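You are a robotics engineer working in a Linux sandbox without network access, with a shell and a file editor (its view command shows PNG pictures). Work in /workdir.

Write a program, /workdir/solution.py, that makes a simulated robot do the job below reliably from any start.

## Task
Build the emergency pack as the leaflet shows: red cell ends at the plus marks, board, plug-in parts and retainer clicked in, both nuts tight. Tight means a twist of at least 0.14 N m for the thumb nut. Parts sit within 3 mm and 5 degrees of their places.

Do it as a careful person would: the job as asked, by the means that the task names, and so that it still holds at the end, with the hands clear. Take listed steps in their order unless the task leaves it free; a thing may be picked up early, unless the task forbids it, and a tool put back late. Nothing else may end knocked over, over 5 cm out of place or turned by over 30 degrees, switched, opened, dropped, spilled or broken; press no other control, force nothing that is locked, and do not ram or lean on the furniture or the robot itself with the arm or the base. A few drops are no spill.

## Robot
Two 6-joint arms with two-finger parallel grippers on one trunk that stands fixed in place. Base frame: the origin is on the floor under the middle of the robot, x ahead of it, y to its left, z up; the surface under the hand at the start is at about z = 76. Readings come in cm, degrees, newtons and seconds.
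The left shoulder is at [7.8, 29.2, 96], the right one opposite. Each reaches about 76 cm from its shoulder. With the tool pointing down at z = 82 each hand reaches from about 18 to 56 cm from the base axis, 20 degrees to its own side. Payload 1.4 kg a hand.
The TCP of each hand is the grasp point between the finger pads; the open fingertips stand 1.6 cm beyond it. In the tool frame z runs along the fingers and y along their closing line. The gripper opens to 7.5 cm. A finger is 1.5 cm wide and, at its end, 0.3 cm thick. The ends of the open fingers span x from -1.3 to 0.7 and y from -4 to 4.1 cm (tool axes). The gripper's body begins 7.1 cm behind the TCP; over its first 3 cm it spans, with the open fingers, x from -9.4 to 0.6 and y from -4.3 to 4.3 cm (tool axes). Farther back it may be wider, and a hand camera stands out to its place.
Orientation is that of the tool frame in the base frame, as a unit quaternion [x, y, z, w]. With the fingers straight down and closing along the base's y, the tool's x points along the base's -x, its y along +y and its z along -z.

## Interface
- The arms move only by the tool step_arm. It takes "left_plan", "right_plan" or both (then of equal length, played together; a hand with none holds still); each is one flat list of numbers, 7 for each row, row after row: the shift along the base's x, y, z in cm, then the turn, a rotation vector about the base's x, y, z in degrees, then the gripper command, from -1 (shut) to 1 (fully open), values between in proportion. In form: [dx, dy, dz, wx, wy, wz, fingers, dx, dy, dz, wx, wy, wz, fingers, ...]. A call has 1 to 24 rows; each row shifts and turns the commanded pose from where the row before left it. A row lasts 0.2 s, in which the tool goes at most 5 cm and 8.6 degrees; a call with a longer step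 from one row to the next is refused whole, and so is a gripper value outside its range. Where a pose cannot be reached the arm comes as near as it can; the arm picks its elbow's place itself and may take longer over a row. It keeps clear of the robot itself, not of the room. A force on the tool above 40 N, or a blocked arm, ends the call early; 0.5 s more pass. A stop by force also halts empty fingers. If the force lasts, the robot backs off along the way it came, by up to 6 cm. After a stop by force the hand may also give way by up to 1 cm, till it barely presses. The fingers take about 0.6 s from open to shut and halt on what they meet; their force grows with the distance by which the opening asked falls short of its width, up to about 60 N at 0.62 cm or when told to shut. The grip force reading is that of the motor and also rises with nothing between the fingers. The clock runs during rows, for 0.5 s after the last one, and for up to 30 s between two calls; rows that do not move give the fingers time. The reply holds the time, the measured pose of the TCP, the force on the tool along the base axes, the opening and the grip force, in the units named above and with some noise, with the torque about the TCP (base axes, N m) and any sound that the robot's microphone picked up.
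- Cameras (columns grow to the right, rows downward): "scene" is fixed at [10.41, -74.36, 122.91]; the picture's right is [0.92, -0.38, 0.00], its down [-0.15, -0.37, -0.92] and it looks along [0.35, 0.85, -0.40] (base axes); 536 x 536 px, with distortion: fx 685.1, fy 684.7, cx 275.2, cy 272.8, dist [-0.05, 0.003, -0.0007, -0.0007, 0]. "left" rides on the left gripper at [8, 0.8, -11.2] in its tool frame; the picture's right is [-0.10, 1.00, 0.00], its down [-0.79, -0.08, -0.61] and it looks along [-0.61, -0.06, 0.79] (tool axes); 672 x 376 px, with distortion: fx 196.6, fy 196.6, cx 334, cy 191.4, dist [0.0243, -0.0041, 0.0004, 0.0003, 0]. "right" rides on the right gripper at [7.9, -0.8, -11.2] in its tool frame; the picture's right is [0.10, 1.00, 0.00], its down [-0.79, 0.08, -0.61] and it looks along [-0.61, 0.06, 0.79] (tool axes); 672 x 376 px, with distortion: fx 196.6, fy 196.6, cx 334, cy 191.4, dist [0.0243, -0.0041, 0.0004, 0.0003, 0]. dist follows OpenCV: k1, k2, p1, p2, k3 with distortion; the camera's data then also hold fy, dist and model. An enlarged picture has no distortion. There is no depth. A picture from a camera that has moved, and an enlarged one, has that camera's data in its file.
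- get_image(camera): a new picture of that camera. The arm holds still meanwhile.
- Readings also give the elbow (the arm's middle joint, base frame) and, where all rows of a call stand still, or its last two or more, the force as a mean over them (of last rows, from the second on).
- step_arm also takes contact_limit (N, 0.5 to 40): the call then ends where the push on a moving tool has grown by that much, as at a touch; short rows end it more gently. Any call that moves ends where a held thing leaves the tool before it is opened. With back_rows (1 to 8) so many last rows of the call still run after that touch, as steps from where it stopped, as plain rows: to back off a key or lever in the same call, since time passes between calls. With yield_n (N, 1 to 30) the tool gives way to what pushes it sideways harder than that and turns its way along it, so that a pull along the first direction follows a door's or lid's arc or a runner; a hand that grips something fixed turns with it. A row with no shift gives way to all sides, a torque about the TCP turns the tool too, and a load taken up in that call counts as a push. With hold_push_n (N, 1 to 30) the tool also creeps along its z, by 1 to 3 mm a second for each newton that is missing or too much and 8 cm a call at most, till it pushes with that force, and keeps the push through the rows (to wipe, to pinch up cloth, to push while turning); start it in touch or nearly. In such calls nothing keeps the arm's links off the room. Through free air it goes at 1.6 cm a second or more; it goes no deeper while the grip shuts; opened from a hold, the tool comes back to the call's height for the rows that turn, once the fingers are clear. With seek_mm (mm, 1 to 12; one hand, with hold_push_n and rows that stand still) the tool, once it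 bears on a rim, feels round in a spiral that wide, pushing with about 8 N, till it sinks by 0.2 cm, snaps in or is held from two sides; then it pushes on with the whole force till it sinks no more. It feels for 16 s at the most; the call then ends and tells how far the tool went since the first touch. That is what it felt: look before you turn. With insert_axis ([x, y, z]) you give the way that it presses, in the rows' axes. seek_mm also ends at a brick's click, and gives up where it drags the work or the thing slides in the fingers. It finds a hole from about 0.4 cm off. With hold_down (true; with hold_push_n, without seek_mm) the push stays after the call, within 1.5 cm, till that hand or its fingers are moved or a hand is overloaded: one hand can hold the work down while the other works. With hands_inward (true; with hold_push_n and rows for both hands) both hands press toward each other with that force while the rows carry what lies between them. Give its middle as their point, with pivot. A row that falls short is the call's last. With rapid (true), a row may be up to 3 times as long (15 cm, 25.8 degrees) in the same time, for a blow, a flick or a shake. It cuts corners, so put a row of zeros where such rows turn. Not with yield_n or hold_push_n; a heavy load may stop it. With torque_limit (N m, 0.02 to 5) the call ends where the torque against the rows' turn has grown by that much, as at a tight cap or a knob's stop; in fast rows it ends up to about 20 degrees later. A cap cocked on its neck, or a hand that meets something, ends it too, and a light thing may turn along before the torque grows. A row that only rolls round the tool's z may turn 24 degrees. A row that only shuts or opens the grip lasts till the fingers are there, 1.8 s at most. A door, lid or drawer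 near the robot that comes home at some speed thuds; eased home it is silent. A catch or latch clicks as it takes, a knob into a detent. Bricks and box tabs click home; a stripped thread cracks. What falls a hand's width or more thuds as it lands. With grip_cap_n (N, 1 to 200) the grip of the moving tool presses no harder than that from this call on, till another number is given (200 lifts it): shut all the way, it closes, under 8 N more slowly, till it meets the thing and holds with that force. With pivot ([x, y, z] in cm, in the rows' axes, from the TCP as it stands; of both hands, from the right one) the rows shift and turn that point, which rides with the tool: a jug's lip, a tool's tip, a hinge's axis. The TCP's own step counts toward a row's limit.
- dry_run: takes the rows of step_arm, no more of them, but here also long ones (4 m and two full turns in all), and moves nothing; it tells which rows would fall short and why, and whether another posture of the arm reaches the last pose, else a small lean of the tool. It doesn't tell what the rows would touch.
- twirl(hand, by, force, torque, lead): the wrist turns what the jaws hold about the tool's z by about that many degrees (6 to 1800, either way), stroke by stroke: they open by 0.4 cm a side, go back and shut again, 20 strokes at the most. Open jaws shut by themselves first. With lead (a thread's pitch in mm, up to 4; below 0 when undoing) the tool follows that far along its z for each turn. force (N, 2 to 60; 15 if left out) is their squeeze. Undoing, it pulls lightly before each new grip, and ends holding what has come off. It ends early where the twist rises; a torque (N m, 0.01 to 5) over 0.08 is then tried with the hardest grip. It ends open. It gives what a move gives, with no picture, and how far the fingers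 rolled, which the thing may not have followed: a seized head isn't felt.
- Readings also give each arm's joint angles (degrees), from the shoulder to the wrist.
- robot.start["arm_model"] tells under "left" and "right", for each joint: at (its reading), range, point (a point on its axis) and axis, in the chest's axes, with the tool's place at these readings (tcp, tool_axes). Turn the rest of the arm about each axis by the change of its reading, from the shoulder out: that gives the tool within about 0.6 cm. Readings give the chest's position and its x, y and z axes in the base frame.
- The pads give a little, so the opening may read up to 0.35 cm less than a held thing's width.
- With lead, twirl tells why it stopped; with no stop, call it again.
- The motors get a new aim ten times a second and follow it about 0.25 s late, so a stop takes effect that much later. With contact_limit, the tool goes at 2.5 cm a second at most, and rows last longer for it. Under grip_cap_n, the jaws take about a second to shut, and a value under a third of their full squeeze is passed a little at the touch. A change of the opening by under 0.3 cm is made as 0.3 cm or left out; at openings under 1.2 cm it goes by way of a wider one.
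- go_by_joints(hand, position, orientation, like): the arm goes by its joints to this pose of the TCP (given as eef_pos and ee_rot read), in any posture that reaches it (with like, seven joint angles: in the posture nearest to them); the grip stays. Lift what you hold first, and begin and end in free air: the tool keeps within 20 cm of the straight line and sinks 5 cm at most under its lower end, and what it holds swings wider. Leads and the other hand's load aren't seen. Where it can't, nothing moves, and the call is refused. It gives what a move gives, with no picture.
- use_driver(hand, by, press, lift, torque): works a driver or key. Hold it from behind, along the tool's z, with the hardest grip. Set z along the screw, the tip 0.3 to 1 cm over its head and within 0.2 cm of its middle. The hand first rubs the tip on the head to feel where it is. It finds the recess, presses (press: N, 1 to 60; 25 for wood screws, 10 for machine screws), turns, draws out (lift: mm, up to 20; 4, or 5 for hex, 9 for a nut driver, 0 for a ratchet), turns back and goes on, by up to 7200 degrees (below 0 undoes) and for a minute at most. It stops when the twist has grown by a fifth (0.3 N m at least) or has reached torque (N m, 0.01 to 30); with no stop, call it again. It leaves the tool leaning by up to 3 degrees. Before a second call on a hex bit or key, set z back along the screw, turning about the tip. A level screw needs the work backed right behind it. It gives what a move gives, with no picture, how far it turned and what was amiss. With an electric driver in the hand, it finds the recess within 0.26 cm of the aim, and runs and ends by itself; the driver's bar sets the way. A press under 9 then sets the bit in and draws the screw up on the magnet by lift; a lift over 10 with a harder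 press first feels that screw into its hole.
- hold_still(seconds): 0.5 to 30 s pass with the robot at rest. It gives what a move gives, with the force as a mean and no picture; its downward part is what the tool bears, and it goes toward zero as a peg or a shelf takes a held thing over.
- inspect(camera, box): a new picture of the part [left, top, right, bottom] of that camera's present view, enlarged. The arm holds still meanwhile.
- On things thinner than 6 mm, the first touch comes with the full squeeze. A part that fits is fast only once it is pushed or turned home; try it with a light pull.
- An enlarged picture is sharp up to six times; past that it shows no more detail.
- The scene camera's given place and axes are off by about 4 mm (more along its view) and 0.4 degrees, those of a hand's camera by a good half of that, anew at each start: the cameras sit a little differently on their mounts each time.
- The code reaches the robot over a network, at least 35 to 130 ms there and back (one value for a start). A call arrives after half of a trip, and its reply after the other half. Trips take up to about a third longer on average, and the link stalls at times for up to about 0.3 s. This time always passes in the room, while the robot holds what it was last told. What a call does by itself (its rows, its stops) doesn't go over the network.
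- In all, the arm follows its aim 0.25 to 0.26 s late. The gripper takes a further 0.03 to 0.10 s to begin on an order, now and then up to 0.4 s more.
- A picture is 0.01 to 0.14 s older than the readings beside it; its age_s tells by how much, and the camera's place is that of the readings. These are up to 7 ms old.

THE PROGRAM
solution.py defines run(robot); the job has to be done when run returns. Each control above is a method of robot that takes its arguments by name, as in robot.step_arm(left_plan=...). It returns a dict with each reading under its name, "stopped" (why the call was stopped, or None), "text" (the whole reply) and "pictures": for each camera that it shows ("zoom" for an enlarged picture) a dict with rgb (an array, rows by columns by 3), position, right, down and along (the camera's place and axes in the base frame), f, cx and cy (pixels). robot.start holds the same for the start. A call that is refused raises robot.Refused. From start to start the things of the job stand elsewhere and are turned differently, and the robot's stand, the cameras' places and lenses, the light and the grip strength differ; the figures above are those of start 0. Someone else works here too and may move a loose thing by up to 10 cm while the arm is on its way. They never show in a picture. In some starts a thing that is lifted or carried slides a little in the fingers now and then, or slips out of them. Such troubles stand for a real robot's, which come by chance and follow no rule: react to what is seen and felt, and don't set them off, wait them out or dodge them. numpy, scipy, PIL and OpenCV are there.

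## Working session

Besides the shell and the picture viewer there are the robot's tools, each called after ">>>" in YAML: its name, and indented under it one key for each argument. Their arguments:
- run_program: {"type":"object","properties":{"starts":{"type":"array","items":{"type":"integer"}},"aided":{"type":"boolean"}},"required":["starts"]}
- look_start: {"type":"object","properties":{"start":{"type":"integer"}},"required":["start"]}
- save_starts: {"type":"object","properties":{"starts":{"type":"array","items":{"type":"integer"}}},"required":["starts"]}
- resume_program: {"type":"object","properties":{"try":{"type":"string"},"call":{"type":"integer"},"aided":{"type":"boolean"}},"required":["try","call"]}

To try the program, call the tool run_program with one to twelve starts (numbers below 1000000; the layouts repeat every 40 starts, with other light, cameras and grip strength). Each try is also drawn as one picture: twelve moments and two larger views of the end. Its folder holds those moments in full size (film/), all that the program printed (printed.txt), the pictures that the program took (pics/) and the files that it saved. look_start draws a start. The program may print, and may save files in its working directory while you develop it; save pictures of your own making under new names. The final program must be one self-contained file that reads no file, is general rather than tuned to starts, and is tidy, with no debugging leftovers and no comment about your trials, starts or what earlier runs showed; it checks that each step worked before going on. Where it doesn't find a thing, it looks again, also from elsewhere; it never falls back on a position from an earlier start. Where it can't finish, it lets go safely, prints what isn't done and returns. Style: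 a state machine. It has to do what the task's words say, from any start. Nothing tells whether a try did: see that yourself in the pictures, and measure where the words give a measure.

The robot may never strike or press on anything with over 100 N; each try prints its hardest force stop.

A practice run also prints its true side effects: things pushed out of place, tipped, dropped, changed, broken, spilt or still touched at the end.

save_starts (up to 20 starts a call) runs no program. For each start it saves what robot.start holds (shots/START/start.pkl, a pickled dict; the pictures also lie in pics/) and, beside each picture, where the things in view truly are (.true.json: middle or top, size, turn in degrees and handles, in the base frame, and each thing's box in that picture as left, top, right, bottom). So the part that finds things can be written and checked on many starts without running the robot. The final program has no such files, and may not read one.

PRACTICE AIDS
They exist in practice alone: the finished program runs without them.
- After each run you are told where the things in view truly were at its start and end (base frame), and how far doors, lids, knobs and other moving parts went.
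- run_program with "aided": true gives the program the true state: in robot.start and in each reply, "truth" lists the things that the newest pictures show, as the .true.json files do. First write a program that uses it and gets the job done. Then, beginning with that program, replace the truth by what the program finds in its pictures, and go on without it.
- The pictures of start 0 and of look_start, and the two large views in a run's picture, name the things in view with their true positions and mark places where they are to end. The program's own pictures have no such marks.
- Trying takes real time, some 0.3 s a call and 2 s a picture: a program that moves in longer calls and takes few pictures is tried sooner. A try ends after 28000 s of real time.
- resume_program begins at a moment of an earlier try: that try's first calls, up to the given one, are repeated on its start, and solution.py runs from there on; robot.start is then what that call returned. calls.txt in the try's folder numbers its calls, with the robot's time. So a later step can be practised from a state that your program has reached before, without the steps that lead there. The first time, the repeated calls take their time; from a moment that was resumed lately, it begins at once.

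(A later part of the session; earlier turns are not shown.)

View /workdir/tmp/m.jpg

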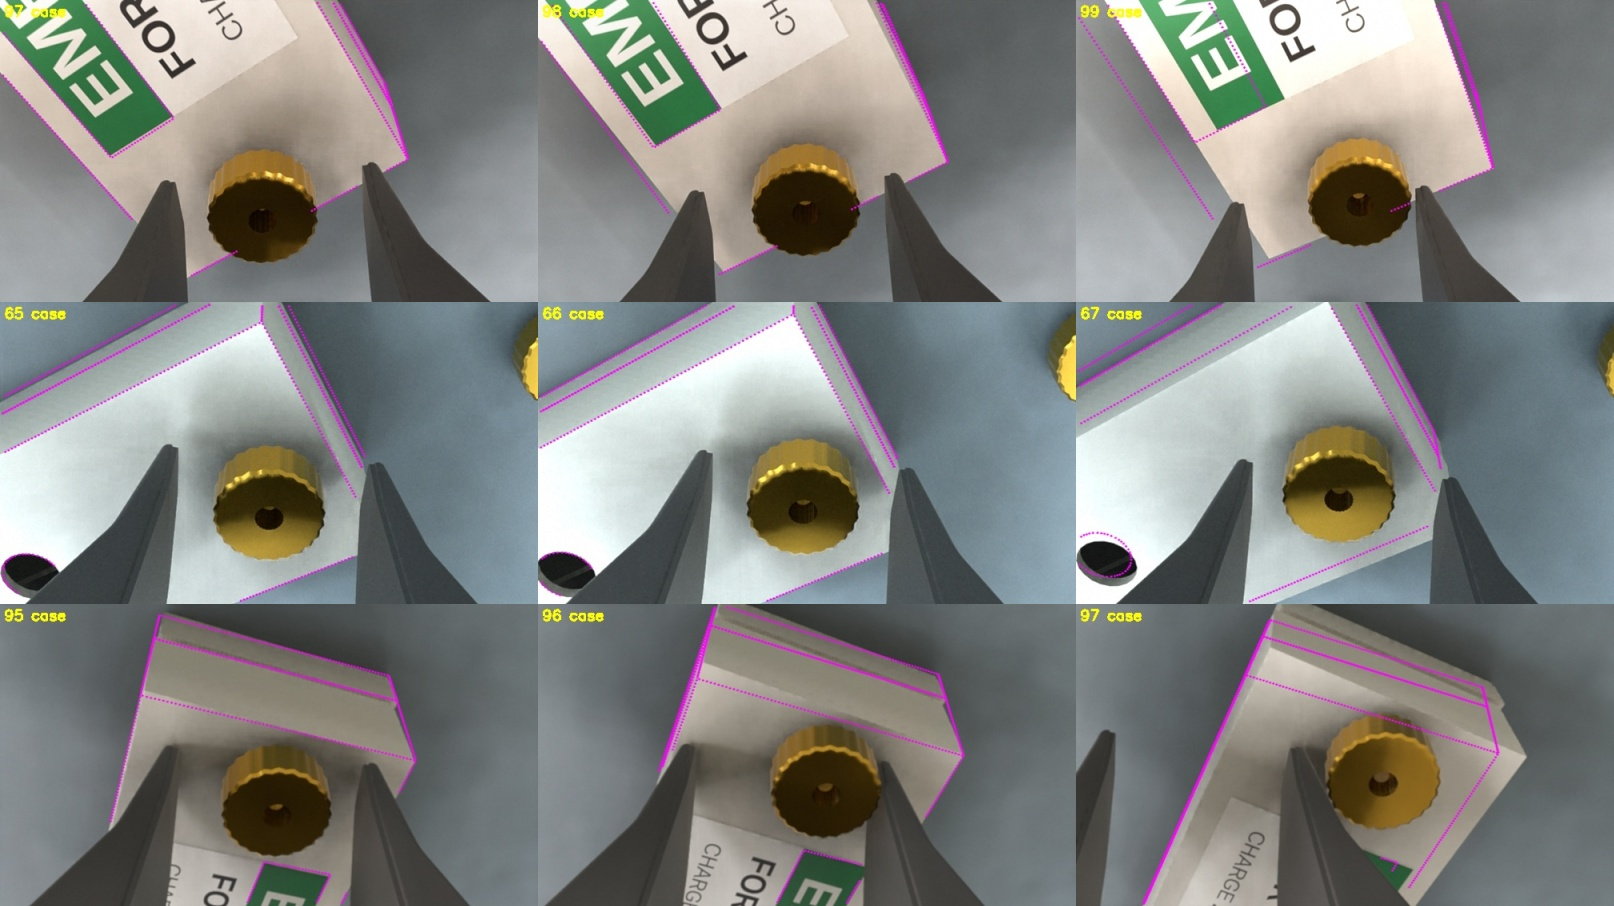

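```bash
cd /workdir && for s in 42 50 5; do echo == $s; awk '/STEADY nut 1/{p=1} p' runs/032_start$s/log.txt | grep -E "case s[01]|STEADY|TROUBLE" | sed -E 's/ sw-?[0-9.]+//; s/ +/ /g' | cut -c1-90; done | head -150
```

```text
== 42
[500] t=600 cpu=106 STEADY nut 1
 48 case s0.73 n262 moved [ 0.11 -0.14 0.07] [-0.1 0.5 -0.3]
 50 case s0.85 n132 moved [-0.13 0.15 0.06] [0.1 0.6 0.5]
 52 case s0.75 n329 moved [-0.08 0.04 0.09] [-0.7 1. -0.1]
 55 case s0.83 n137 moved [-0.02 -0.08 0.06] [0.2 0.4 0.1]
 57 case s0.62 n371 moved [0.14 0.01 0.15] [-1.1 1.2 0.2]
 58 case s0.63 n377 moved [-0.02 0.09 0.24] [-0.2 1.3 0.1]
 59 case s0.78 n166 moved [0.04 0.14 0.06] [0.2 0.3 0.2]
 60 case s0.77 n166 moved [-0.01 -0.09 0.1 ] [ 0.2 0.3 -0.4]
 61 case s0.80 n170 moved [ 0.01 0.17 -0.04] [0.1 0.4 0.1]
 62 case s0.80 n168 moved [ 0.09 -0.06 0.1 ] [0.1 0.3 0.2]
 63 case s0.79 n170 moved [0.05 0.09 0.09] [ 0. 0.2 -0. ]
 64 case s0.81 n167 moved [-0.14 -0. -0.01] [ 0.1 0.3 -0.2]
 65 case s0.81 n168 moved [0.18 0.08 0.09] [0.1 0.3 0.3]
 66 case s0.79 n171 moved [0.2 0.14 0.09] [ 0.2 0.3 -0.5]
 67 case s0.78 n167 moved [0.21 0.06 0.1 ] [ 0.1 0.3 -0.6]
 68 case s0.83 n164 moved [-0.06 -0.03 0.11] [ 0.2 0.2 -0.1]
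 69 case s0.80 n170 moved [0.05 0.05 0.08] [ 0.1 0.3 -0.5]
 70 case s0.79 n169 moved [0.12 0.05 0.05] [ 0.1 0.3 -0.5]
 71 case s0.79 n168 moved [0.09 0.08 0.07] [0. 0.2 0.1]
 72 case s0.54 n432 moved [-0.08 -0.04 0.1 ] [ 0. 0.3 -0.6]
[728] t=905 cpu=124 STEADY nut 2
 76 case s0.81 n151 moved [ 0.04 -0.04 0.08] [-0. 0.3 -0.1]
 78 case s0.73 n178 moved [ 0.14 -0.05 0.03] [-0.2 0.3 0.2]
 80 case s0.67 n193 moved [-0. -0.03 0.12] [ 0.1 -0.8 -0.4]
 83 case s0.80 n256 moved [ 0.14 -0.09 0.08] [-0.1 0.3 -0. ]
 85 case s0.81 n192 moved [-0.09 0.08 -0.04] [-0.1 0.5 0.2]
 86 case s0.81 n204 moved [ 0.11 -0.01 0.17] [-0.3 0.4 0.2]
 87 case s0.68 n221 moved [ 0.16 -0.34 -0.09] [-1.1 0.3 0.1]
 88 case s0.68 n196 moved [0.18 0.01 0.03] [-0.4 0.5 0.6]
 89 case s0.69 n188 moved [ 0.15 -0.11 0.01] [-0.3 0.5 -0.1]
 90 case s0.78 n178 moved [0.22 0.02 0.1 ] [-0.3 0.8 1.1]
 91 case s0.78 n189 moved [ 0.22 -0.04 0.05] [-0.3 1.1 1. ]
 92 case s0.66 n135 moved [0.16 0.01 0.05] [-0.2 0.2 0.2]
 93 case s0.68 n158 moved [ 0.1 -0.03 0.08] [-0. 0.3 -0. ]
 94 case s0.64 n160 moved [-0.09 -0.08 0.01] [-0.5 1.9 0.7]
 95 case s0.59 n165 moved [0.06 0.04 0.21] [-0.9 0.7 0.7]
 96 case s0.52 n193 moved [ 0.08 -0.25 0.21] [-1.6 -0.3 0.1]
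 97 case s0.47 n202 moved [-0.37 -0.08 -0.03] [0.1 3.2 1.2]
 TROUBLE the case is not where it was
[916] t=1165 cpu=143 STEADY nut 2
 100 case s0.64 n368 moved [-0.01 -0.06 0.12] [-0.2 1.1 0.1]
 101 case s0.89 n124 moved [ 0.03 -0.05 0.04] [-0. 0.6 -0.5]
 102 case s0.75 n205 moved [ 0.11 -0.02 0.04] [-0.2 0.3 0.1]
 103 case s0.74 n188 moved [ 0.07 -0.09 0.05] [-0.1 0.1 0.3]
 104 case s0.73 n185 moved [ 0.05 -0.07 0.07] [0.2 0.1 0.1]
 105 case s0.59 n236 moved [-0.16 -0.22 0.04] [-0.1 0.3 -0.6]
== 50
[486] t=615 cpu=113 STEADY nut 1
 52 case s0.90 n171 moved [-0.07 -0.03 0.07] [-0.2 -0.1 -0.2]
 54 case s0.74 n341 moved [0.13 0.05 0.1 ] [-0.2 0.7 0.1]
 56 case s0.82 n336 moved [ 0.01 -0.14 0.14] [-0.3 0.8 -0.2]
 59 case s0.80 n405 moved [0.06 0.05 0.11] [-0.2 0.5 0. ]
 61 case s0.88 n158 moved [-0.08 0.02 0.14] [-0.1 0.6 0.4]
 62 case s0.81 n161 moved [ 0.05 -0.03 0.27] [-0.7 0.7 -0.5]
 63 case s0.68 n378 moved [ 0.07 -0.12 0.1 ] [-0.3 0.5 0.1]
 64 case s0.68 n386 moved [ 0.05 -0.08 0.11] [-0.3 0.4 -0.2]
 65 case s0.67 n377 moved [ 0.16 -0.08 0.12] [-0.3 0.6 0.7]
 66 case s0.60 n377 moved [ 0.25 -0.14 0.17] [-0.4 -0.6 0.2]
 67 case s0.66 n392 moved [-0.11 0.07 0.08] [-0.3 0.8 0.6]
 68 case s0.62 n393 moved [ 0.04 -0.09 0.02] [-0.4 0.8 0.2]
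 69 case s0.66 n385 moved [ 0.26 -0.05 0.15] [-0.3 -0.3 0.2]
 70 case s0.65 n390 moved [0.05 0.04 0.25] [ 0.1 -0. 0.4]
 71 case s0.64 n392 moved [ 0. -0.09 0.03] [-0.3 1.1 0.1]
 72 case s0.58 n391 moved [ 0.24 -0.03 0.2 ] [-0.2 -0.5 0.1]
 73 case s0.64 n381 moved [-0.11 0.09 0.17] [-0.2 -0.1 0.6]
 74 case s0.63 n368 moved [-0.02 -0.01 0.05] [-0.4 0.9 0.4]
 75 case s0.63 n349 moved [-0.23 -0.02 0.06] [-0.2 0.7 -0.9]
 76 case s0.67 n356 moved [ 0.04 -0.09 0.15] [-0.2 -0. -0.6]
[736] t=949 cpu=137 STEADY nut 2
 83 case s0.67 n398 moved [0.05 0.1 0.21] [-0.1 0.7 -0.6]
 85 case s0.84 n170 moved [-0.07 -0.07 0.07] [0.1 0.3 0.9]
 87 case s0.80 n187 moved [-0.13 0.01 0.11] [-0.1 0.7 -0.2]
 90 case s0.88 n185 moved [ 0.12 -0.02 0.07] [0.1 0.4 0.4]
 92 case s0.76 n232 moved [-0.01 -0.01 -0.04] [-0.1 0.8 -0.8]
 93 case s0.70 n277 moved [-0.08 0.01 0.2 ] [0.8 0.7 0.2]
 94 case s0.78 n242 moved [0.2 0.22 0.06] [-0.1 0.2 0.8]
 95 case s0.80 n244 moved [0.09 0.1 0.02] [ 0. 0.4 -0.6]
 96 case s0.81 n237 moved [ 0.1 0.06 -0.09] [ 0.1 0.5 -0.5]
 97 case s0.74 n244 moved [ 0.12 0.2 -0.21] [-0.5 0.4 -0.9]
 98 case s0.62 n214 moved [-0.16 0.07 -0.31] [-0.2 -0. -1. ]
 99 case s0.35 n234 moved [ 0.2 -0.22 0.09] [-1.2 3.6 2.5]
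 TROUBLE the case is not where it was
[867] t=1120 cpu=151 STEADY nut 2
 102 case s0.69 n399 moved [0.26 0.09 0.14] [-0.2 -0.2 -0.2]
 103 case s0.78 n187 moved [-0.08 0.03 0.16] [-0.2 0.5 0.1]
 104 case s0.86 n211 moved [-0.01 -0.05 0.09] [-0. -0.2 0.1]
 105 case s0.78 n240 moved [0. 0.03 0.07] [-0.1 0.3 -0.1]
 106 case s0.78 n251 moved [0.18 0.2 0.11] [ 0. 0.5 -0.7]
 107 case s0.85 n218 moved [0.13 0.03 0.07] [-0.1 -0.2 -0.6]
 108 case s0.79 n243 moved [0.04 0.09 0.11] [-0. 0.3 -0.1]
 109 case s0.87 n213 moved [-0. -0.04 0.09] [-0.1 -0.2 -0.3]
 110 case s0.77 n246 moved [0.02 0.21 0.07] [-0.1 0.6 0.2]
 111 case s0.84 n216 moved [0.1 0. 0.08] [-0.1 -0.4 0. ]
 112 case s0.77 n196 moved [0.32 0.08 0.07] [-0.1 -0.2 -1.6]
== 5
[423] t=522 cpu=103 STEADY nut 1
 48 case s0.88 n256 moved [-0.12 0.06 0.01] [ 0.1 0.5 -0.1]
 50 case s0.81 n317 moved [0.1 0.03 0.01] [0.4 1.1 0.1]
 52 case s0.88 n294 moved [-0.06 -0.2 0.18] [ 0. 0.5 -0.2]
 55 case s0.72 n288 moved [0.11 0.17 0.16] [0.5 0.1 0. ]
 57 case s0.91 n141 moved [ 0.06 -0.18 0. ] [-0.1 0.3 -0.2]
 58 case s0.91 n135 moved [-0.01 -0. 0.2 ] [-0.3 0.4 0.1]
 59 case s0.61 n289 moved [-0.06 -0.03 0.02] [-0.4 0.6 0.3]
 60 case s0.67 n299 moved [ 0.15 -0.01 0.17] [ 1.5 1.1 -0.3]
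 61 case s0.67 n272 moved [ 0.18 -0.24 0.06] [0.1 0.6 1.3]
 62 case s0.65 n286 moved [-0.01 -0.04 -0.03] [ 0.1 0.8 -0.1]
 63 case s0.61 n273 moved [ 0.07 -0.05 0.05] [ 0.1 0.6 -0.2]
 64 case s0.66 n297 moved [ 0.12 -0.1 0.04] [0.1 0.5 0.4]
 65 case s0.65 n288 moved [-0.02 0. 0.01] [ 0.2 0.8 -0. ]
 66 case s0.68 n278 moved [0.08 0.07 0.14] [1.4 1.3 0.1]
 67 case s0.39 n278 moved [ 0.34 -0.17 -0.07] [ 1. -0.3 0.9]
 TROUBLE the case is not where it was
[585] t=748 cpu=121 STEADY nut 1
 70 case s0.88 n259 moved [-0.05 -0.04 0. ] [ 0.1 0.4 -0.2]
 71 case s0.70 n401 moved [ 0.21 -0.1 -0.02] [-0.2 -0.4 -0.2]
 72 case s0.85 n277 moved [ 0.09 -0.08 0.09] [-0. 0.6 -0.2]
 73 case s0.82 n242 moved [ 0.12 -0.16 0.02] [-0. 0.5 0.3]
 74 case s0.85 n233 moved [ 0.1 -0.2 -0.04] [-0. 0.8 0.8]
 75 case s0.75 n288 moved [ 0.23 -0.09 0.08] [0. 0.7 0.4]
 76 case s0.77 n268 moved [ 0.03 -0.1 -0. ] [0.1 0.7 0.2]
 77 case s0.61 n351 moved [-0.1 0.01 0.02] [-0.1 0.1 -0.2]
[703] t=905 cpu=131 STEADY nut 2
 81 case s0.71 n403 moved [-0. 0.05 0.04] [-0.1 0.1 -0. ]
 83 case s0.84 n114 moved [-0.02 -0.05 -0.01] [ 0. 0.2 -0.2]
 85 case s0.87 n172 moved [-0. 0.08 -0.01] [0.1 0.2 0.1]
 88 case s0.89 n111 moved [ 0.01 0.06 -0.03] [ 0. 0.2 -0.1]
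 90 case s0.77 n151 moved [ 0.17 0.11 -0.02] [-0. 0.4 0.2]
 91 case s0.76 n257 moved [ 0.03 -0.03 0.19] [ 0.5 0.1 -0.1]
 92 case s0.92 n127 moved [-0.08 -0.1 0.02] [-0. 0.1 -0.4]
 93 case s0.92 n137 moved [ 0.26 0.14 -0. ] [ 0.1 0.2 -0.8]
 94 case s0.92 n136 moved [0.08 0.07 0.02] [ 0. 0.2 -0.4]
 95 case s0.92 n132 moved [ 0.01 0.02 -0.03] [ 0. 0.2 -0.3]
 96 case s0.92 n132 moved [ 0.07 0.07 -0.08] [-0. 0.3 -0.2]
 97 case s0.92 n132 moved [ 0.1 -0.04 0.03] [-0. 0.1 -0.1]
 98 case s0.93 n134 moved [ 0.06 0.09 -0.05] [ 0.1 0.2 -0.2]
 99 case s0.93 n133 moved [ 0.02 -0.06 0.06] [ 0.1 0.1 -0.4]
 100 case s0.92 n131 moved [0.11 0.06 0.02] [ 0.1 0.2 -0.2]
 101 case s0.93 n131 moved [ 0.13 -0.03 -0.01] [ 0.1 0.2 -0.7]
 102 case s0.94 n130 moved [0.13 0.01 0.02] [ 0.1 0.2 -0.6]
 103 case s0.92 n134 moved [ 0.32 -0.02 0. ] [ 0.1 0.2 -0.9]
 104 case s0.92 n128 moved [ 0.12 -0.02 -0. ] [ 0. 0.2 -0.4]
 105 case s0.58 n227 moved [ 0.15 -0.02 -0. ] [ 0.1 0.3 -1. ]
```

```bash
cd /workdir && cat src/j_bench.py src/d_vision.py
```

```text
# ------------------------------------------------------------------- bench

LEAFLET_HALF, LEAFLET_LEAN, LEAFLET_TOP, LEAFLET_DEPTH = 21.0, 13.4, 26.5, 19.3
FLOORS = {"block": 0.6, "rest": 0.4, "case": 0.4, "board": 0.2, "cover": 2.6}      # above each one's foot


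class Bench:
    """What is known about the table and the things on it."""

    def __init__(self):
        self.things = all_things()
        self.case = self.things["case"]
        self.leaflet, self.leaflet_doubt = None, 4.0
        self.table, self.table_corners = np.zeros(CHART_CELLS, bool), None

    def map_out(self, top):
        """Find the leaflet and the table's edges in a top view; tells whether they show."""
        self.leaflet = find_leaflet(top)
        if self.leaflet is None:
            return False
        inside = [apply(thing.pose, thing.kind.hull) for thing in self.placed()]
        self.table_corners = find_table(top, np.vstack(inside + [apply(self.leaflet, rectangle(0, 9, -21, 21, 0))]))
        (near, right, _), (far, left, _) = self.table_corners
        chart = np.zeros(CHART_CELLS, np.uint8)
        paint(chart, rectangle(max(near, 19), min(far, self.leaflet[0, 3] + 12), max(right, -52), min(left, 52), 0), 1)
        self.table = chart > 0
        return True

    def lost(self):
        return [thing for thing in self.things.values() if thing.pose is None and not thing.fitted and not thing.missing]

    def lose_near(self, place, reach):
        """Give up what is known of the loose things near a place."""
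        for thing in self.loose():
            if np.linalg.norm((apply(thing.pose, thing.kind.hull) - place)[:, :2], axis=1).min() < reach:
                thing.lose()

    def placed(self, without=()):
        return [thing for thing in self.things.values()
                if thing.pose is not None and not thing.held and thing not in without]

    def neighbours(self, things, among):
        """Those of some things that lie close to these, the nearest first."""
        points = np.vstack([np.full((1, 2), NEVER)] + [apply(thing.pose, thing.kind.hull)[:, :2] for thing in things])
        apart = {other: cKDTree(points).query(apply(other.pose, other.kind.hull)[:, :2])[0].min()
                 for other in among if other not in things}
        return [other for other in sorted(apart, key=apart.get) if apart[other] < 5]

    def loose(self):
        return [thing for thing in self.placed() if thing.host is not None and not thing.fitted]

    def adopt(self, part):
        """Take a loose cell or nut that is found in a part's seat for that part; tells whether there is one."""
        for twin in self.loose():
            if twin.kind is part.kind and part.kind.name in ("cell", "nut") and not part.fitted:
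                off = np.abs(twin.pose - part.home)[:3, 3] / [1, 1, 1 if part.kind.name == "cell" else 2.5]
                if off.max() < 0.35 and part.kind.turn_between(twin.pose, part.home) < 5:
                    part.grip_height = twin.pose[2, 3] + NUT_GRIP
                    part.swap(twin)
                    part.fitted = True
        return part.done

    def leaflet_solids(self):
        grow = self.leaflet_doubt
        for step in np.arange(0, LEAFLET_LEAN, 0.5):
            height = LEAFLET_TOP * (step + 0.5) / LEAFLET_LEAN
            yield apply(self.leaflet, rectangle(step - grow, LEAFLET_DEPTH + grow, -LEAFLET_HALF - grow,
                                                LEAFLET_HALF + grow, height))

    def ground(self, without=(), reserved=None, layer=0.0):
        """The heights of all but some things. A layer over the whole table stands for what may lie elsewhere."""
        solids = [apply(thing.pose, corners) for thing in self.placed(without) for corners, _ in thing.kind.shape.solids]
        if self.leaflet is not None:
            solids += self.leaflet_solids()
        if self.lost():
            layer = max(layer, 3.0)
        if layer:
            solids.append(rectangle(0, 100, -75, 75, TABLE_Z + layer))
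        return Ground(solids, self.table, reserved)

    def parts(self, thing):
        return [part for part in self.things.values() if part.host is thing and part.fitted]

    def family(self, thing):
        """A thing and all that is fitted to it."""
        return [thing] + [member for part in self.parts(thing) for member in self.family(part)]

    def assembly(self, thing):
        """The shape of a thing with all that is fitted to it."""
        if not self.parts(thing):
            return thing.kind.shape
        shape = Shape().add(thing.kind.shape)
        for part in self.parts(thing):
            shape.add(self.assembly(part), part.seat, part.done)
        return shape

    def spread(self, thing, shift, turn):
        """How far a thing that has not been lifted may lie from where it was seen."""
        flat = self.flattened(thing.kind, thing.pose)[0] < 0.5 or thing.fitted
        tilt = 0.6 if flat else 5.0
        return spread_about(thing.pose, thing.middle, [shift, shift, 0.15 if flat else 0.2], [tilt, tilt, turn])

    def screen(self, view, points, without):
        """Tell a view which other things may hide these points."""
        eye, middle = view.camera[:3, 3], points.mean(0)
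        view.screens = view.screens[:view.own_screens]
        for thing in self.placed(without):
            others = apply(thing.pose, thing.kind.hull)
            beside = np.linalg.norm(np.cross(others - eye, unit(middle - eye)), axis=1).min()
            if beside < np.linalg.norm(points - middle, axis=1).max() + 1:
                view.screens.append((thing.kind.shape, inv(view.camera) @ thing.pose, -0.03))

    def open_ground(self, top, kind, everywhere=False):
        """For each spot of a top view, how likely a lost thing of this kind is to show there (0 to 1)."""
        chance = np.zeros(top.rgb.shape[:2], np.float32)
        (near, right, _), (far, left, _) = self.table_corners
        fill(chance, top.project(rectangle(near - 3, far, right, left, TABLE_Z)), 1)
        for glow, value in ((2.5, 0.3), (0.6, 0)):
            for thing in self.placed():
                fixture = thing.name in FIXTURES and kind.name not in FIXTURES
                if (thing.kind is kind or not (everywhere or fixture)) and (not value or thing.name in MARKS):
                    corners = apply(thing.pose, thing.kind.hull)
                    fill(chance, top.project((corners[:, None] + circle(0, 0, glow, 0, 8)).reshape(-1, 3)), value)
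        behind = np.vstack([rectangle(-0.5, 0, -21.5, 21.5, 0), rectangle(39, 40, -35, 35, 0)])
        fill(chance, top.project(apply(self.leaflet, behind)), 0)
        return chance

    def floor(self, kind, places):
        """The height of the table, or of the flat things on it, where a smaller thing of this kind lies."""
        heights = np.full(np.shape(places)[:-1], TABLE_Z)
        for thing in self.placed():
            if thing.name in FLOORS and thing.kind.radius > kind.radius:
                inside = (np.abs(apply(inv(thing.pose), places)) < thing.kind.corners.max(0))[..., :2].all(-1)
                heights = np.maximum(heights, inside * (thing.pose[2, 3] + FLOORS[thing.name]))
        return heights

    def top_views(self, views):
        """Top views at the heights of small parts."""
        return [top_view(views, TABLE_Z + z, functools.partial(self.floor, KINDS["cell"])) for z in (0.6, 1.3)]

    def level_case(self):
        self.case.move(self.flattened(self.case.kind, self.case.pose)[1])

    def flattened(self, kind, T):
        """How far a pose is tilted, and the same pose made to lie flat on its floor."""
        level, middle = kind.squared(T), apply(T, kind.centre)
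        lie = max(kind.lies, key=lambda lie: lie[2] @ level[2, :3])
        R = level[:3, :3] @ lie.T
        flat = kind.lying(rz(heading([R[0, 0] + R[1, 1], R[1, 0] - R[0, 1]])) @ lie, middle, self.floor(kind, middle))
        return angle_between(lie[2], level[2, :3]), flat @ inv(level) @ T

    def settled(self, kind, T):
        """A measured pose, made to lie flat on its floor where it nearly does."""
        tilt, flat = self.flattened(kind, T)
        sunk = apply(flat, kind.centre)[2] - apply(T, kind.centre)[2]
        return flat if tilt < min(3.5, 15 / kind.radius) and sunk > -0.3 else shifted(T, max(sunk, 0) * Z)


VIEW_TURNS = grid(range(-100, 101, 25), (-30, -15, 0, 15, 30, 45), (-22, 0, 22))
VIEW_AXES = np.array([tool_down(yaw, lean) @ rx(tilt) for yaw, lean, tilt in VIEW_TURNS])
SHUT_HAND = np.vstack([BODY_POINTS, place_fingers(0.3, 0)[::6]])


def viewpoints(arm, ground, points, distances=(18, 23, 29, 36, 45), clearance=3.0):
    """Tool poses from which the hand's camera shows these points, with the ways it then looks and the costs."""
    target, mount = points.mean(0), arm.kinematics.mount
    axes = np.repeat(rz(heading(target - arm_base(arm.side))) @ VIEW_AXES, len(distances), 0)
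    distance = np.tile(distances, len(VIEW_AXES))
    sights = axes @ mount[:3, :3] @ unit([0, -0.42, 1])
    tools = np.tile(np.eye(4), (len(axes), 1, 1))
    tools[:, :3, :3], tools[:, :3, 3] = axes, target - sights * distance[:, None] - axes @ mount[:3, 3]
    costs = reach_cost(arm, ground, tools) + 0.09 * distance + 5 * (1 + sights[:, 2])
    hand = carried(tools, SHUT_HAND)
    costs += NEVER * (ground.above(ground.wide, hand) < clearance) + 0.5 * np.maximum(21 - hand[..., 0].min(1), 0)
    cameras = tools @ mount
    seen = (points - cameras[:, None, :3, 3]) @ cameras[:, :3, :3]
    u, v = (seen[..., :2] / np.maximum(seen[..., 2:], 0.1)).transpose(2, 0, 1)
    costs += 8 * ((np.abs(u) > 1.5) | (v < -0.9) | (v > np.minimum(np.abs(u) * 1.4, 0.55) - 0.13)).mean(1)
    rays = target - sights[:, None] * np.linspace(1, 16, 30)[:, None]
    costs += 4 * (ground.above(ground.heights, rays) < 0) * (target[2] > ground.heights[chart_cells(target)])
    costs += np.nan_to_num(np.abs(inverse(arm.side, tools) - arm.q).max(1)) / 90
    usable = np.flatnonzero(costs < NEVER)
    return tools[usable], sights[usable], costs[usable]


# ------------------------------------------------------------------ vision

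def fill(image, pixels, value):
    """Fill the outline of some pixels."""
    corners = np.round(np.clip(pixels, -30000, 30000) * 16).astype(np.int32)
    cv2.fillConvexPoly(image, cv2.convexHull(corners), float(value), cv2.LINE_8, 4)


class View:
    """A picture without distortion, with the pose of its camera (x right, y down, z ahead)."""

    def __init__(self, picture, camera):
        self.rgb = picture["rgb"]
        self.f, self.centre = float(picture["f"]), np.array([picture["cx"], picture["cy"]], float) - 0.5
        self.size = np.array(self.rgb.shape[1::-1])
        self.camera = camera
        self.smooth = cv2.GaussianBlur(self.rgb.astype(np.float32), (0, 0), 0.8)
        self.screens = []        # shapes in front of the scene: (shape, pose in the camera's frame, margin)
        self.own_screens = 0     # how many of them belong to the hand
        self.posture = None      # the arm's side, joint readings and play
        self.table = None        # the table's colour as this camera shows it

    def pixels(self, points):
        """Pixels of points given in the camera's frame."""
        return points[..., :2] / np.maximum(points[..., 2:], 0.1) * self.f + self.centre

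    def project(self, points):
        return self.pixels(apply(inv(self.camera), points))

    def ray(self, pixels):
        flat = (np.asarray(pixels, float) - self.centre) / self.f
        return np.concatenate([flat, np.ones_like(flat[..., :1])], -1) @ self.camera[:3, :3].T

    def on_plane(self, pixels, z):
        ray, eye = self.ray(pixels), self.camera[:3, 3]
        return eye + ray * ((z - eye[2]) / np.minimum(ray[..., 2:], -1e-3))

    def within(self, pixels, border=3):
        return ((pixels > border) & (pixels < self.size - 1 - border)).all(-1)

    def screened(self, points):
        """Which points, in the camera's frame, lie behind the fingers or what they hold."""
        hidden = np.zeros(len(points), bool)
        for shape, T, margin in self.screens:
            back = inv(T)
            hidden |= shape.hides(apply(back, points), back[:3, 3], margin)
        return hidden

    def clear(self):
        """A mask of the pixels that the hand leaves free."""
        mask = np.ones(self.rgb.shape[:2], np.uint8)
        for shape, T, _ in self.screens[:self.own_screens]:
            for corners, _ in shape.solids:
                fill(mask, self.pixels(apply(T, corners)), 0)
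        return cv2.erode(mask, np.ones((5, 5), np.uint8))

    def scale(self, point):
        """Pixels to the centimetre at a point."""
        return self.f / max(apply(inv(self.camera), point)[2], 1.0)

    @functools.lru_cache(maxsize=3)
    def tints(self):
        """Lightness, warmth (red against blue) and greenness, as logarithms of the ratios to the table's."""
        red, green, blue = np.log((self.smooth + 8) / np.float32(self.table + 8)).transpose(2, 0, 1)
        return (red + green + blue) / 3, red - blue, green - (red + blue) / 2

    def colours(self, pixels):
        pixels = np.asarray(pixels, np.float32)
        grid = pixels.reshape(-1, pixels.shape[-2], 2) if pixels.ndim > 2 else pixels.reshape(-1, 1, 2)
        found = cv2.remap(self.smooth, grid, None, cv2.INTER_LINEAR, borderMode=cv2.BORDER_REPLICATE)
        return found.reshape(pixels.shape[:-1] + (3,))

    @functools.lru_cache(maxsize=3)
    def slopes(self, slack):
        """For eight directions, how much of an edge lies within about `slack` pixels (0 to 1)."""
        level = self.smooth.mean(2) + 25.0
        gx, gy = (cv2.Sobel(self.smooth, cv2.CV_32F, *d, ksize=3) / 8 for d in ((1, 0), (0, 1)))
        xx, xy, yy = (gx * gx).mean(2), (gx * gy).mean(2), (gy * gy).mean(2)
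        strength = np.sqrt(xx + yy) / level
        strength = strength ** 2 / (strength ** 2 + EDGE_CONTRAST ** 2)
        direction = 0.5 * np.arctan2(2 * xy, xx - yy)
        disc = cv2.getStructuringElement(cv2.MORPH_ELLIPSE, (slack // 2 * 2 + 1,) * 2)
        along = [np.float32(strength * np.cos(direction - k * math.pi / 8) ** 8) for k in range(8)]
        return np.array([cv2.GaussianBlur(cv2.dilate(values, disc), (0, 0), 0.5 * slack) for values in along])


EDGE_CONTRAST = 0.015
EDGE_BLUR = 3.5
SIZE_DOUBT = 0.02


def visible_edges(shape, T, view, spacing=6.0, most=900):
    """Points on the edges of a shape at pose T that the view shows, about `spacing` pixels apart."""
    M = inv(view.camera) @ T
    eye = inv(M)[:3, 3]
    distance = np.linalg.norm(shape.corners() - eye, axis=1)
    index, fraction = shape.samples(eye, spacing * 0.5 * (distance.min() + distance.mean()) / view.f)
    points = shape.points(index, fraction)[0]
    seen = apply(M, points)
    keep = np.flatnonzero((seen[:, 2] > 1) & view.within(view.pixels(seen)))
    keep = keep[::1 + len(keep) // (2 * most)]
    keep = keep[~shape.hides(points[keep], eye)]
    keep = keep[~view.screened(seen[keep])]
    return index[keep], fraction[keep]


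def distinct(pixels, normals, ranks, spacing):
    """Which edge points have no stronger edge running so close that the two blur into one."""
    first, second = cKDTree(pixels).query_pairs(0.6 * spacing + EDGE_BLUR, output_type="ndarray").T
    apart = pixels[second] - pixels[first]
    across = np.abs((apart * normals[first]).sum(1))
    merged = (np.abs((normals[first] * normals[second]).sum(1)) > 0.9) & (across < EDGE_BLUR)
    merged &= np.linalg.norm(apart, axis=1) ** 2 - across ** 2 < (0.6 * spacing) ** 2
    keep = np.ones(len(pixels), bool)
    keep[first[merged & (ranks[first] < ranks[second] - 0.1)]] = False
    keep[second[merged & (ranks[second] < ranks[first] - 0.1)]] = False
    return keep


def edge_points(shape, T, view, spacing=6.0, most=900):
    """The distinct edge points of a shape, with their pixels and normals in the view."""
    index, fraction = visible_edges(shape, T, view, spacing, most)
    points, directions = shape.points(index, fraction)
    eye = apply(inv(T), view.camera[:3, 3])
    points = points + shape.insets(index, eye)
    pixels, normals = edge_pixels(points, directions, T, view)
    keep = distinct(pixels, normals, shape.ranks(index, eye), spacing)
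    return points[keep], pixels[keep], normals[keep]


def edge_pixels(points, directions, T, view):
    """Pixels of edge points, and the normals of their edges in the picture."""
    M = inv(view.camera) @ T
    pixels = view.pixels(apply(M, points))
    along = view.pixels(apply(M, points + 0.01 * directions)) - pixels
    along /= np.linalg.norm(along, axis=1)[:, None] + 1e-9
    return pixels, np.column_stack([-along[:, 1], along[:, 0]])


def edge_candidates(view, pixels, normals, reach):
    """Offsets along the normals at which the picture has an edge, and their weights."""
    steps = np.arange(-reach - 2, reach + 3, dtype=float)
    tangents = np.column_stack([normals[:, 1], -normals[:, 0]])
    line = pixels[:, None] + steps[None, :, None] * normals[:, None]
    rows = [view.colours(line + k * tangents[:, None]) for k in (-1.5, 0, 1.5)]
    profile = sum(rows) / 3
    across = np.sqrt(((profile[:, 2:] - profile[:, :-2]) ** 2).mean(2)) / 2
    lengthwise = np.sqrt(((rows[2] - rows[0])[:, 1:-1] ** 2).mean(2)) / 3
    before, here, after = across[:, :-2], across[:, 1:-1], across[:, 2:]
    peak = (here >= before) & (here > after) & (lengthwise[:, 1:-1] < 0.6 * here)
    offsets = steps[2:-2] + 0.5 * (before - after) / np.minimum(before - 2 * here + after, -1e-6) * peak
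    strength = here / (profile[:, 2:-2].mean(2) + 25.0)
    return offsets, peak * strength ** 2 / (strength ** 2 + EDGE_CONTRAST ** 2)


def nudge(T, step):
    """A pose moved by a shift and a turn in its own axes."""
    return T @ pose(step[:3], rot(step[3:]))


class Fit:
    """A pose found in pictures, the share of the edges that agree, and its information matrix."""

    def __init__(self, T, support=0.0, information=None, count=0):
        self.pose, self.support, self.information, self.count = T, support, information, count


def fit_edges(shape, T, views, spread, reaches=(8, 4, 3), prior=None):
    """Refine a pose till the shape's edges lie on those of the views.

    `spread` tells how far, along and about its own axes, it may lie from `prior`. The shape may swell a little.
    """
    prior = T if prior is None else prior
    stiffness = np.eye(7) / SIZE_DOUBT ** 2
    stiffness[:6, :6] = np.diag(1.0 / np.square(spread)) if np.ndim(spread) == 1 else np.linalg.inv(spread)
    result, swell = Fit(T, information=stiffness[:6, :6]), 0.0
    low, high = shape.corners().min(0), shape.corners().max(0)
    for reach in reaches:
        found = []
        for view in views:
            points, pixels, normals = edge_points(shape, T, view)
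            if len(points) >= 6:
                found.append((view, points, pixels, normals) + edge_candidates(view, pixels, normals, reach))
        if not found:
            return result
        for width in (0.6 * reach, 0.45 * reach, 0.33 * reach, 0.25 * reach):
            width = max(width, 0.8)
            off = inv(prior) @ T
            H, g = stiffness.copy(), -stiffness @ np.concatenate([off[:3, 3], rotvec(off), [swell]])
            agree = []
            for view, points, pixels, normals, offsets, weights in found:
                M, outward = inv(view.camera) @ T, (2 * points - low - high) / (high - low).max()
                seen = apply(M, points + swell * outward)
                errors = offsets - ((view.pixels(seen) - pixels) * normals).sum(1)[:, None]
                merit = weights / (1 + (errors / width) ** 2) ** 2
                best = np.arange(len(points)), merit.argmax(1)
                error, weight = errors[best], merit[best]
                pull = np.column_stack([normals, -(normals * seen[:, :2]).sum(1) / seen[:, 2]])
                pull = (pull * view.f / seen[:, 2:]) @ M[:3, :3]
                J = np.column_stack([pull, np.radians(np.cross(points, pull)), (pull * outward).sum(1)])
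                J[points[:, 2] >= shape.round_from, 5] = 0
                weight = weight * min(0.5, 60.0 / len(points))
                H += J.T @ (J * weight[:, None])
                g += J.T @ (weight * error)
                agree.append(weights[best] * np.exp(-0.5 * (error / 1.5) ** 2))
            step = np.linalg.solve(H, g)
            T, swell = nudge(T, step[:6]), swell + step[6]
        agree = np.concatenate(agree)
        result = Fit(T, float(agree.mean()), H[:6, :6] - np.outer(H[6, :6], H[6, :6]) / H[6, 6], len(agree))
        result.swell = swell
    return result


def search_edges(shape, poses, view, reach, slack=3.0, keep=3, axes=(X, Y)):
    """The best of the given poses, with their scores; each is tried with shifts of up to `reach` along two axes."""
    maps = view.slopes(round(slack))
    ranked = []
    for T in poses:
        points, pixels, normals = edge_points(shape, T, view, 8.0, 200)
        if len(points) < 6:
            continue
        bins = np.round(np.arctan2(normals[:, 1], normals[:, 0]) * 8 / math.pi).astype(int) % 8
        placed = apply(T, points)
        first, second = (view.project(placed + 0.1 * axis) * 10 - pixels * 10 for axis in axes)
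        step = max(0.9 * slack / np.median(np.maximum(np.hypot(*first.T), np.hypot(*second.T))), reach / 30)
        line = np.arange(-math.ceil(reach / step), math.ceil(reach / step) + 1) * step
        shifts = grid(line, line)
        shifts = shifts[np.hypot(*shifts.T) <= reach + step / 2]
        at = pixels + shifts[:, :1, None] * first + shifts[:, 1:, None] * second
        u, v = (np.clip(at[..., k] + 0.5, 0, view.size[k] - 1).astype(np.int32) for k in (0, 1))
        scores = maps[bins, v, u].mean(1)
        best = scores.argmax()
        ranked.append((float(scores[best]), shifted(T, shifts[best] @ np.array(axes))))
    ranked.sort(key=lambda item: -item[0])
    return ranked[:keep]


def across_sight(view, point):
    """Two axes square to the line of sight to a point."""
    sight = unit(point - view.camera[:3, 3])
    first = unit(np.cross(view.camera[:3, 1], sight))
    return first, np.cross(sight, first)


def find_shape(shape, T, view, spread, reach):
    """The best fit of a shape to a picture, within about `reach` of pose T."""
    axes = across_sight(view, apply(T, shape.corners().mean(0)))
    slack = max(3.0, reach * view.scale(T[:3, 3]) / 12)
    starts = [T] + [start for _, start in search_edges(shape, [T], view, reach, slack, 1, axes)]
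    fits = [fit_edges(shape, start, [view], spread, (int(3 * slack), int(2 * slack), 4, 3), T) for start in starts]
    return max(fits, key=lambda fit: fit.support)


def find_spin(shape, T, view):
    """The pose of a round thing with a square foot, spun as far as the view shows the foot's edges."""
    along = unit(np.diff(view.project(apply(T, [0 * Z, Z])), axis=0)[0])

    def score(spin):
        points, pixels, normals = edge_points(shape, T @ pose(rotation=rz(spin)), view, 1.5, 3000)
        foot = points[:, 2] < shape.round_from
        if foot.sum() < 3:
            return 0.0
        offsets, weights = edge_candidates(view, pixels[foot], normals[foot], 4)
        errors = offsets - np.linspace(-2, 2, 9)[:, None, None] * (normals[foot] @ along)[:, None]
        return ((weights * np.exp(-0.5 * (errors / 0.7) ** 2)).max(2) - 0.4).sum(1).max()

    spins = np.arange(-45, 45, 1.5)
    scores = ndimage.gaussian_filter1d([score(spin) for spin in spins], 1.0, mode="wrap")
    return T @ pose(rotation=rz(spins[scores.argmax()] * (scores.max() > 3.5)))


def spread_about(T, centre, shifts, turns, axes=np.eye(3)):
    """Covariance, in the own axes of pose T, of shifts along given axes and turns about them at `centre`."""
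    R = T[:3, :3]
    J = np.zeros((6, 6))
    J[:3, :3] = J[3:, 3:] = R.T @ axes
    J[:3, 3:] = R.T @ np.radians(np.cross(axes.T, T[:3, 3] - centre)).T
    return J @ np.diag(np.square(np.append(shifts * np.ones(3), turns * np.ones(3)))) @ J.T
```

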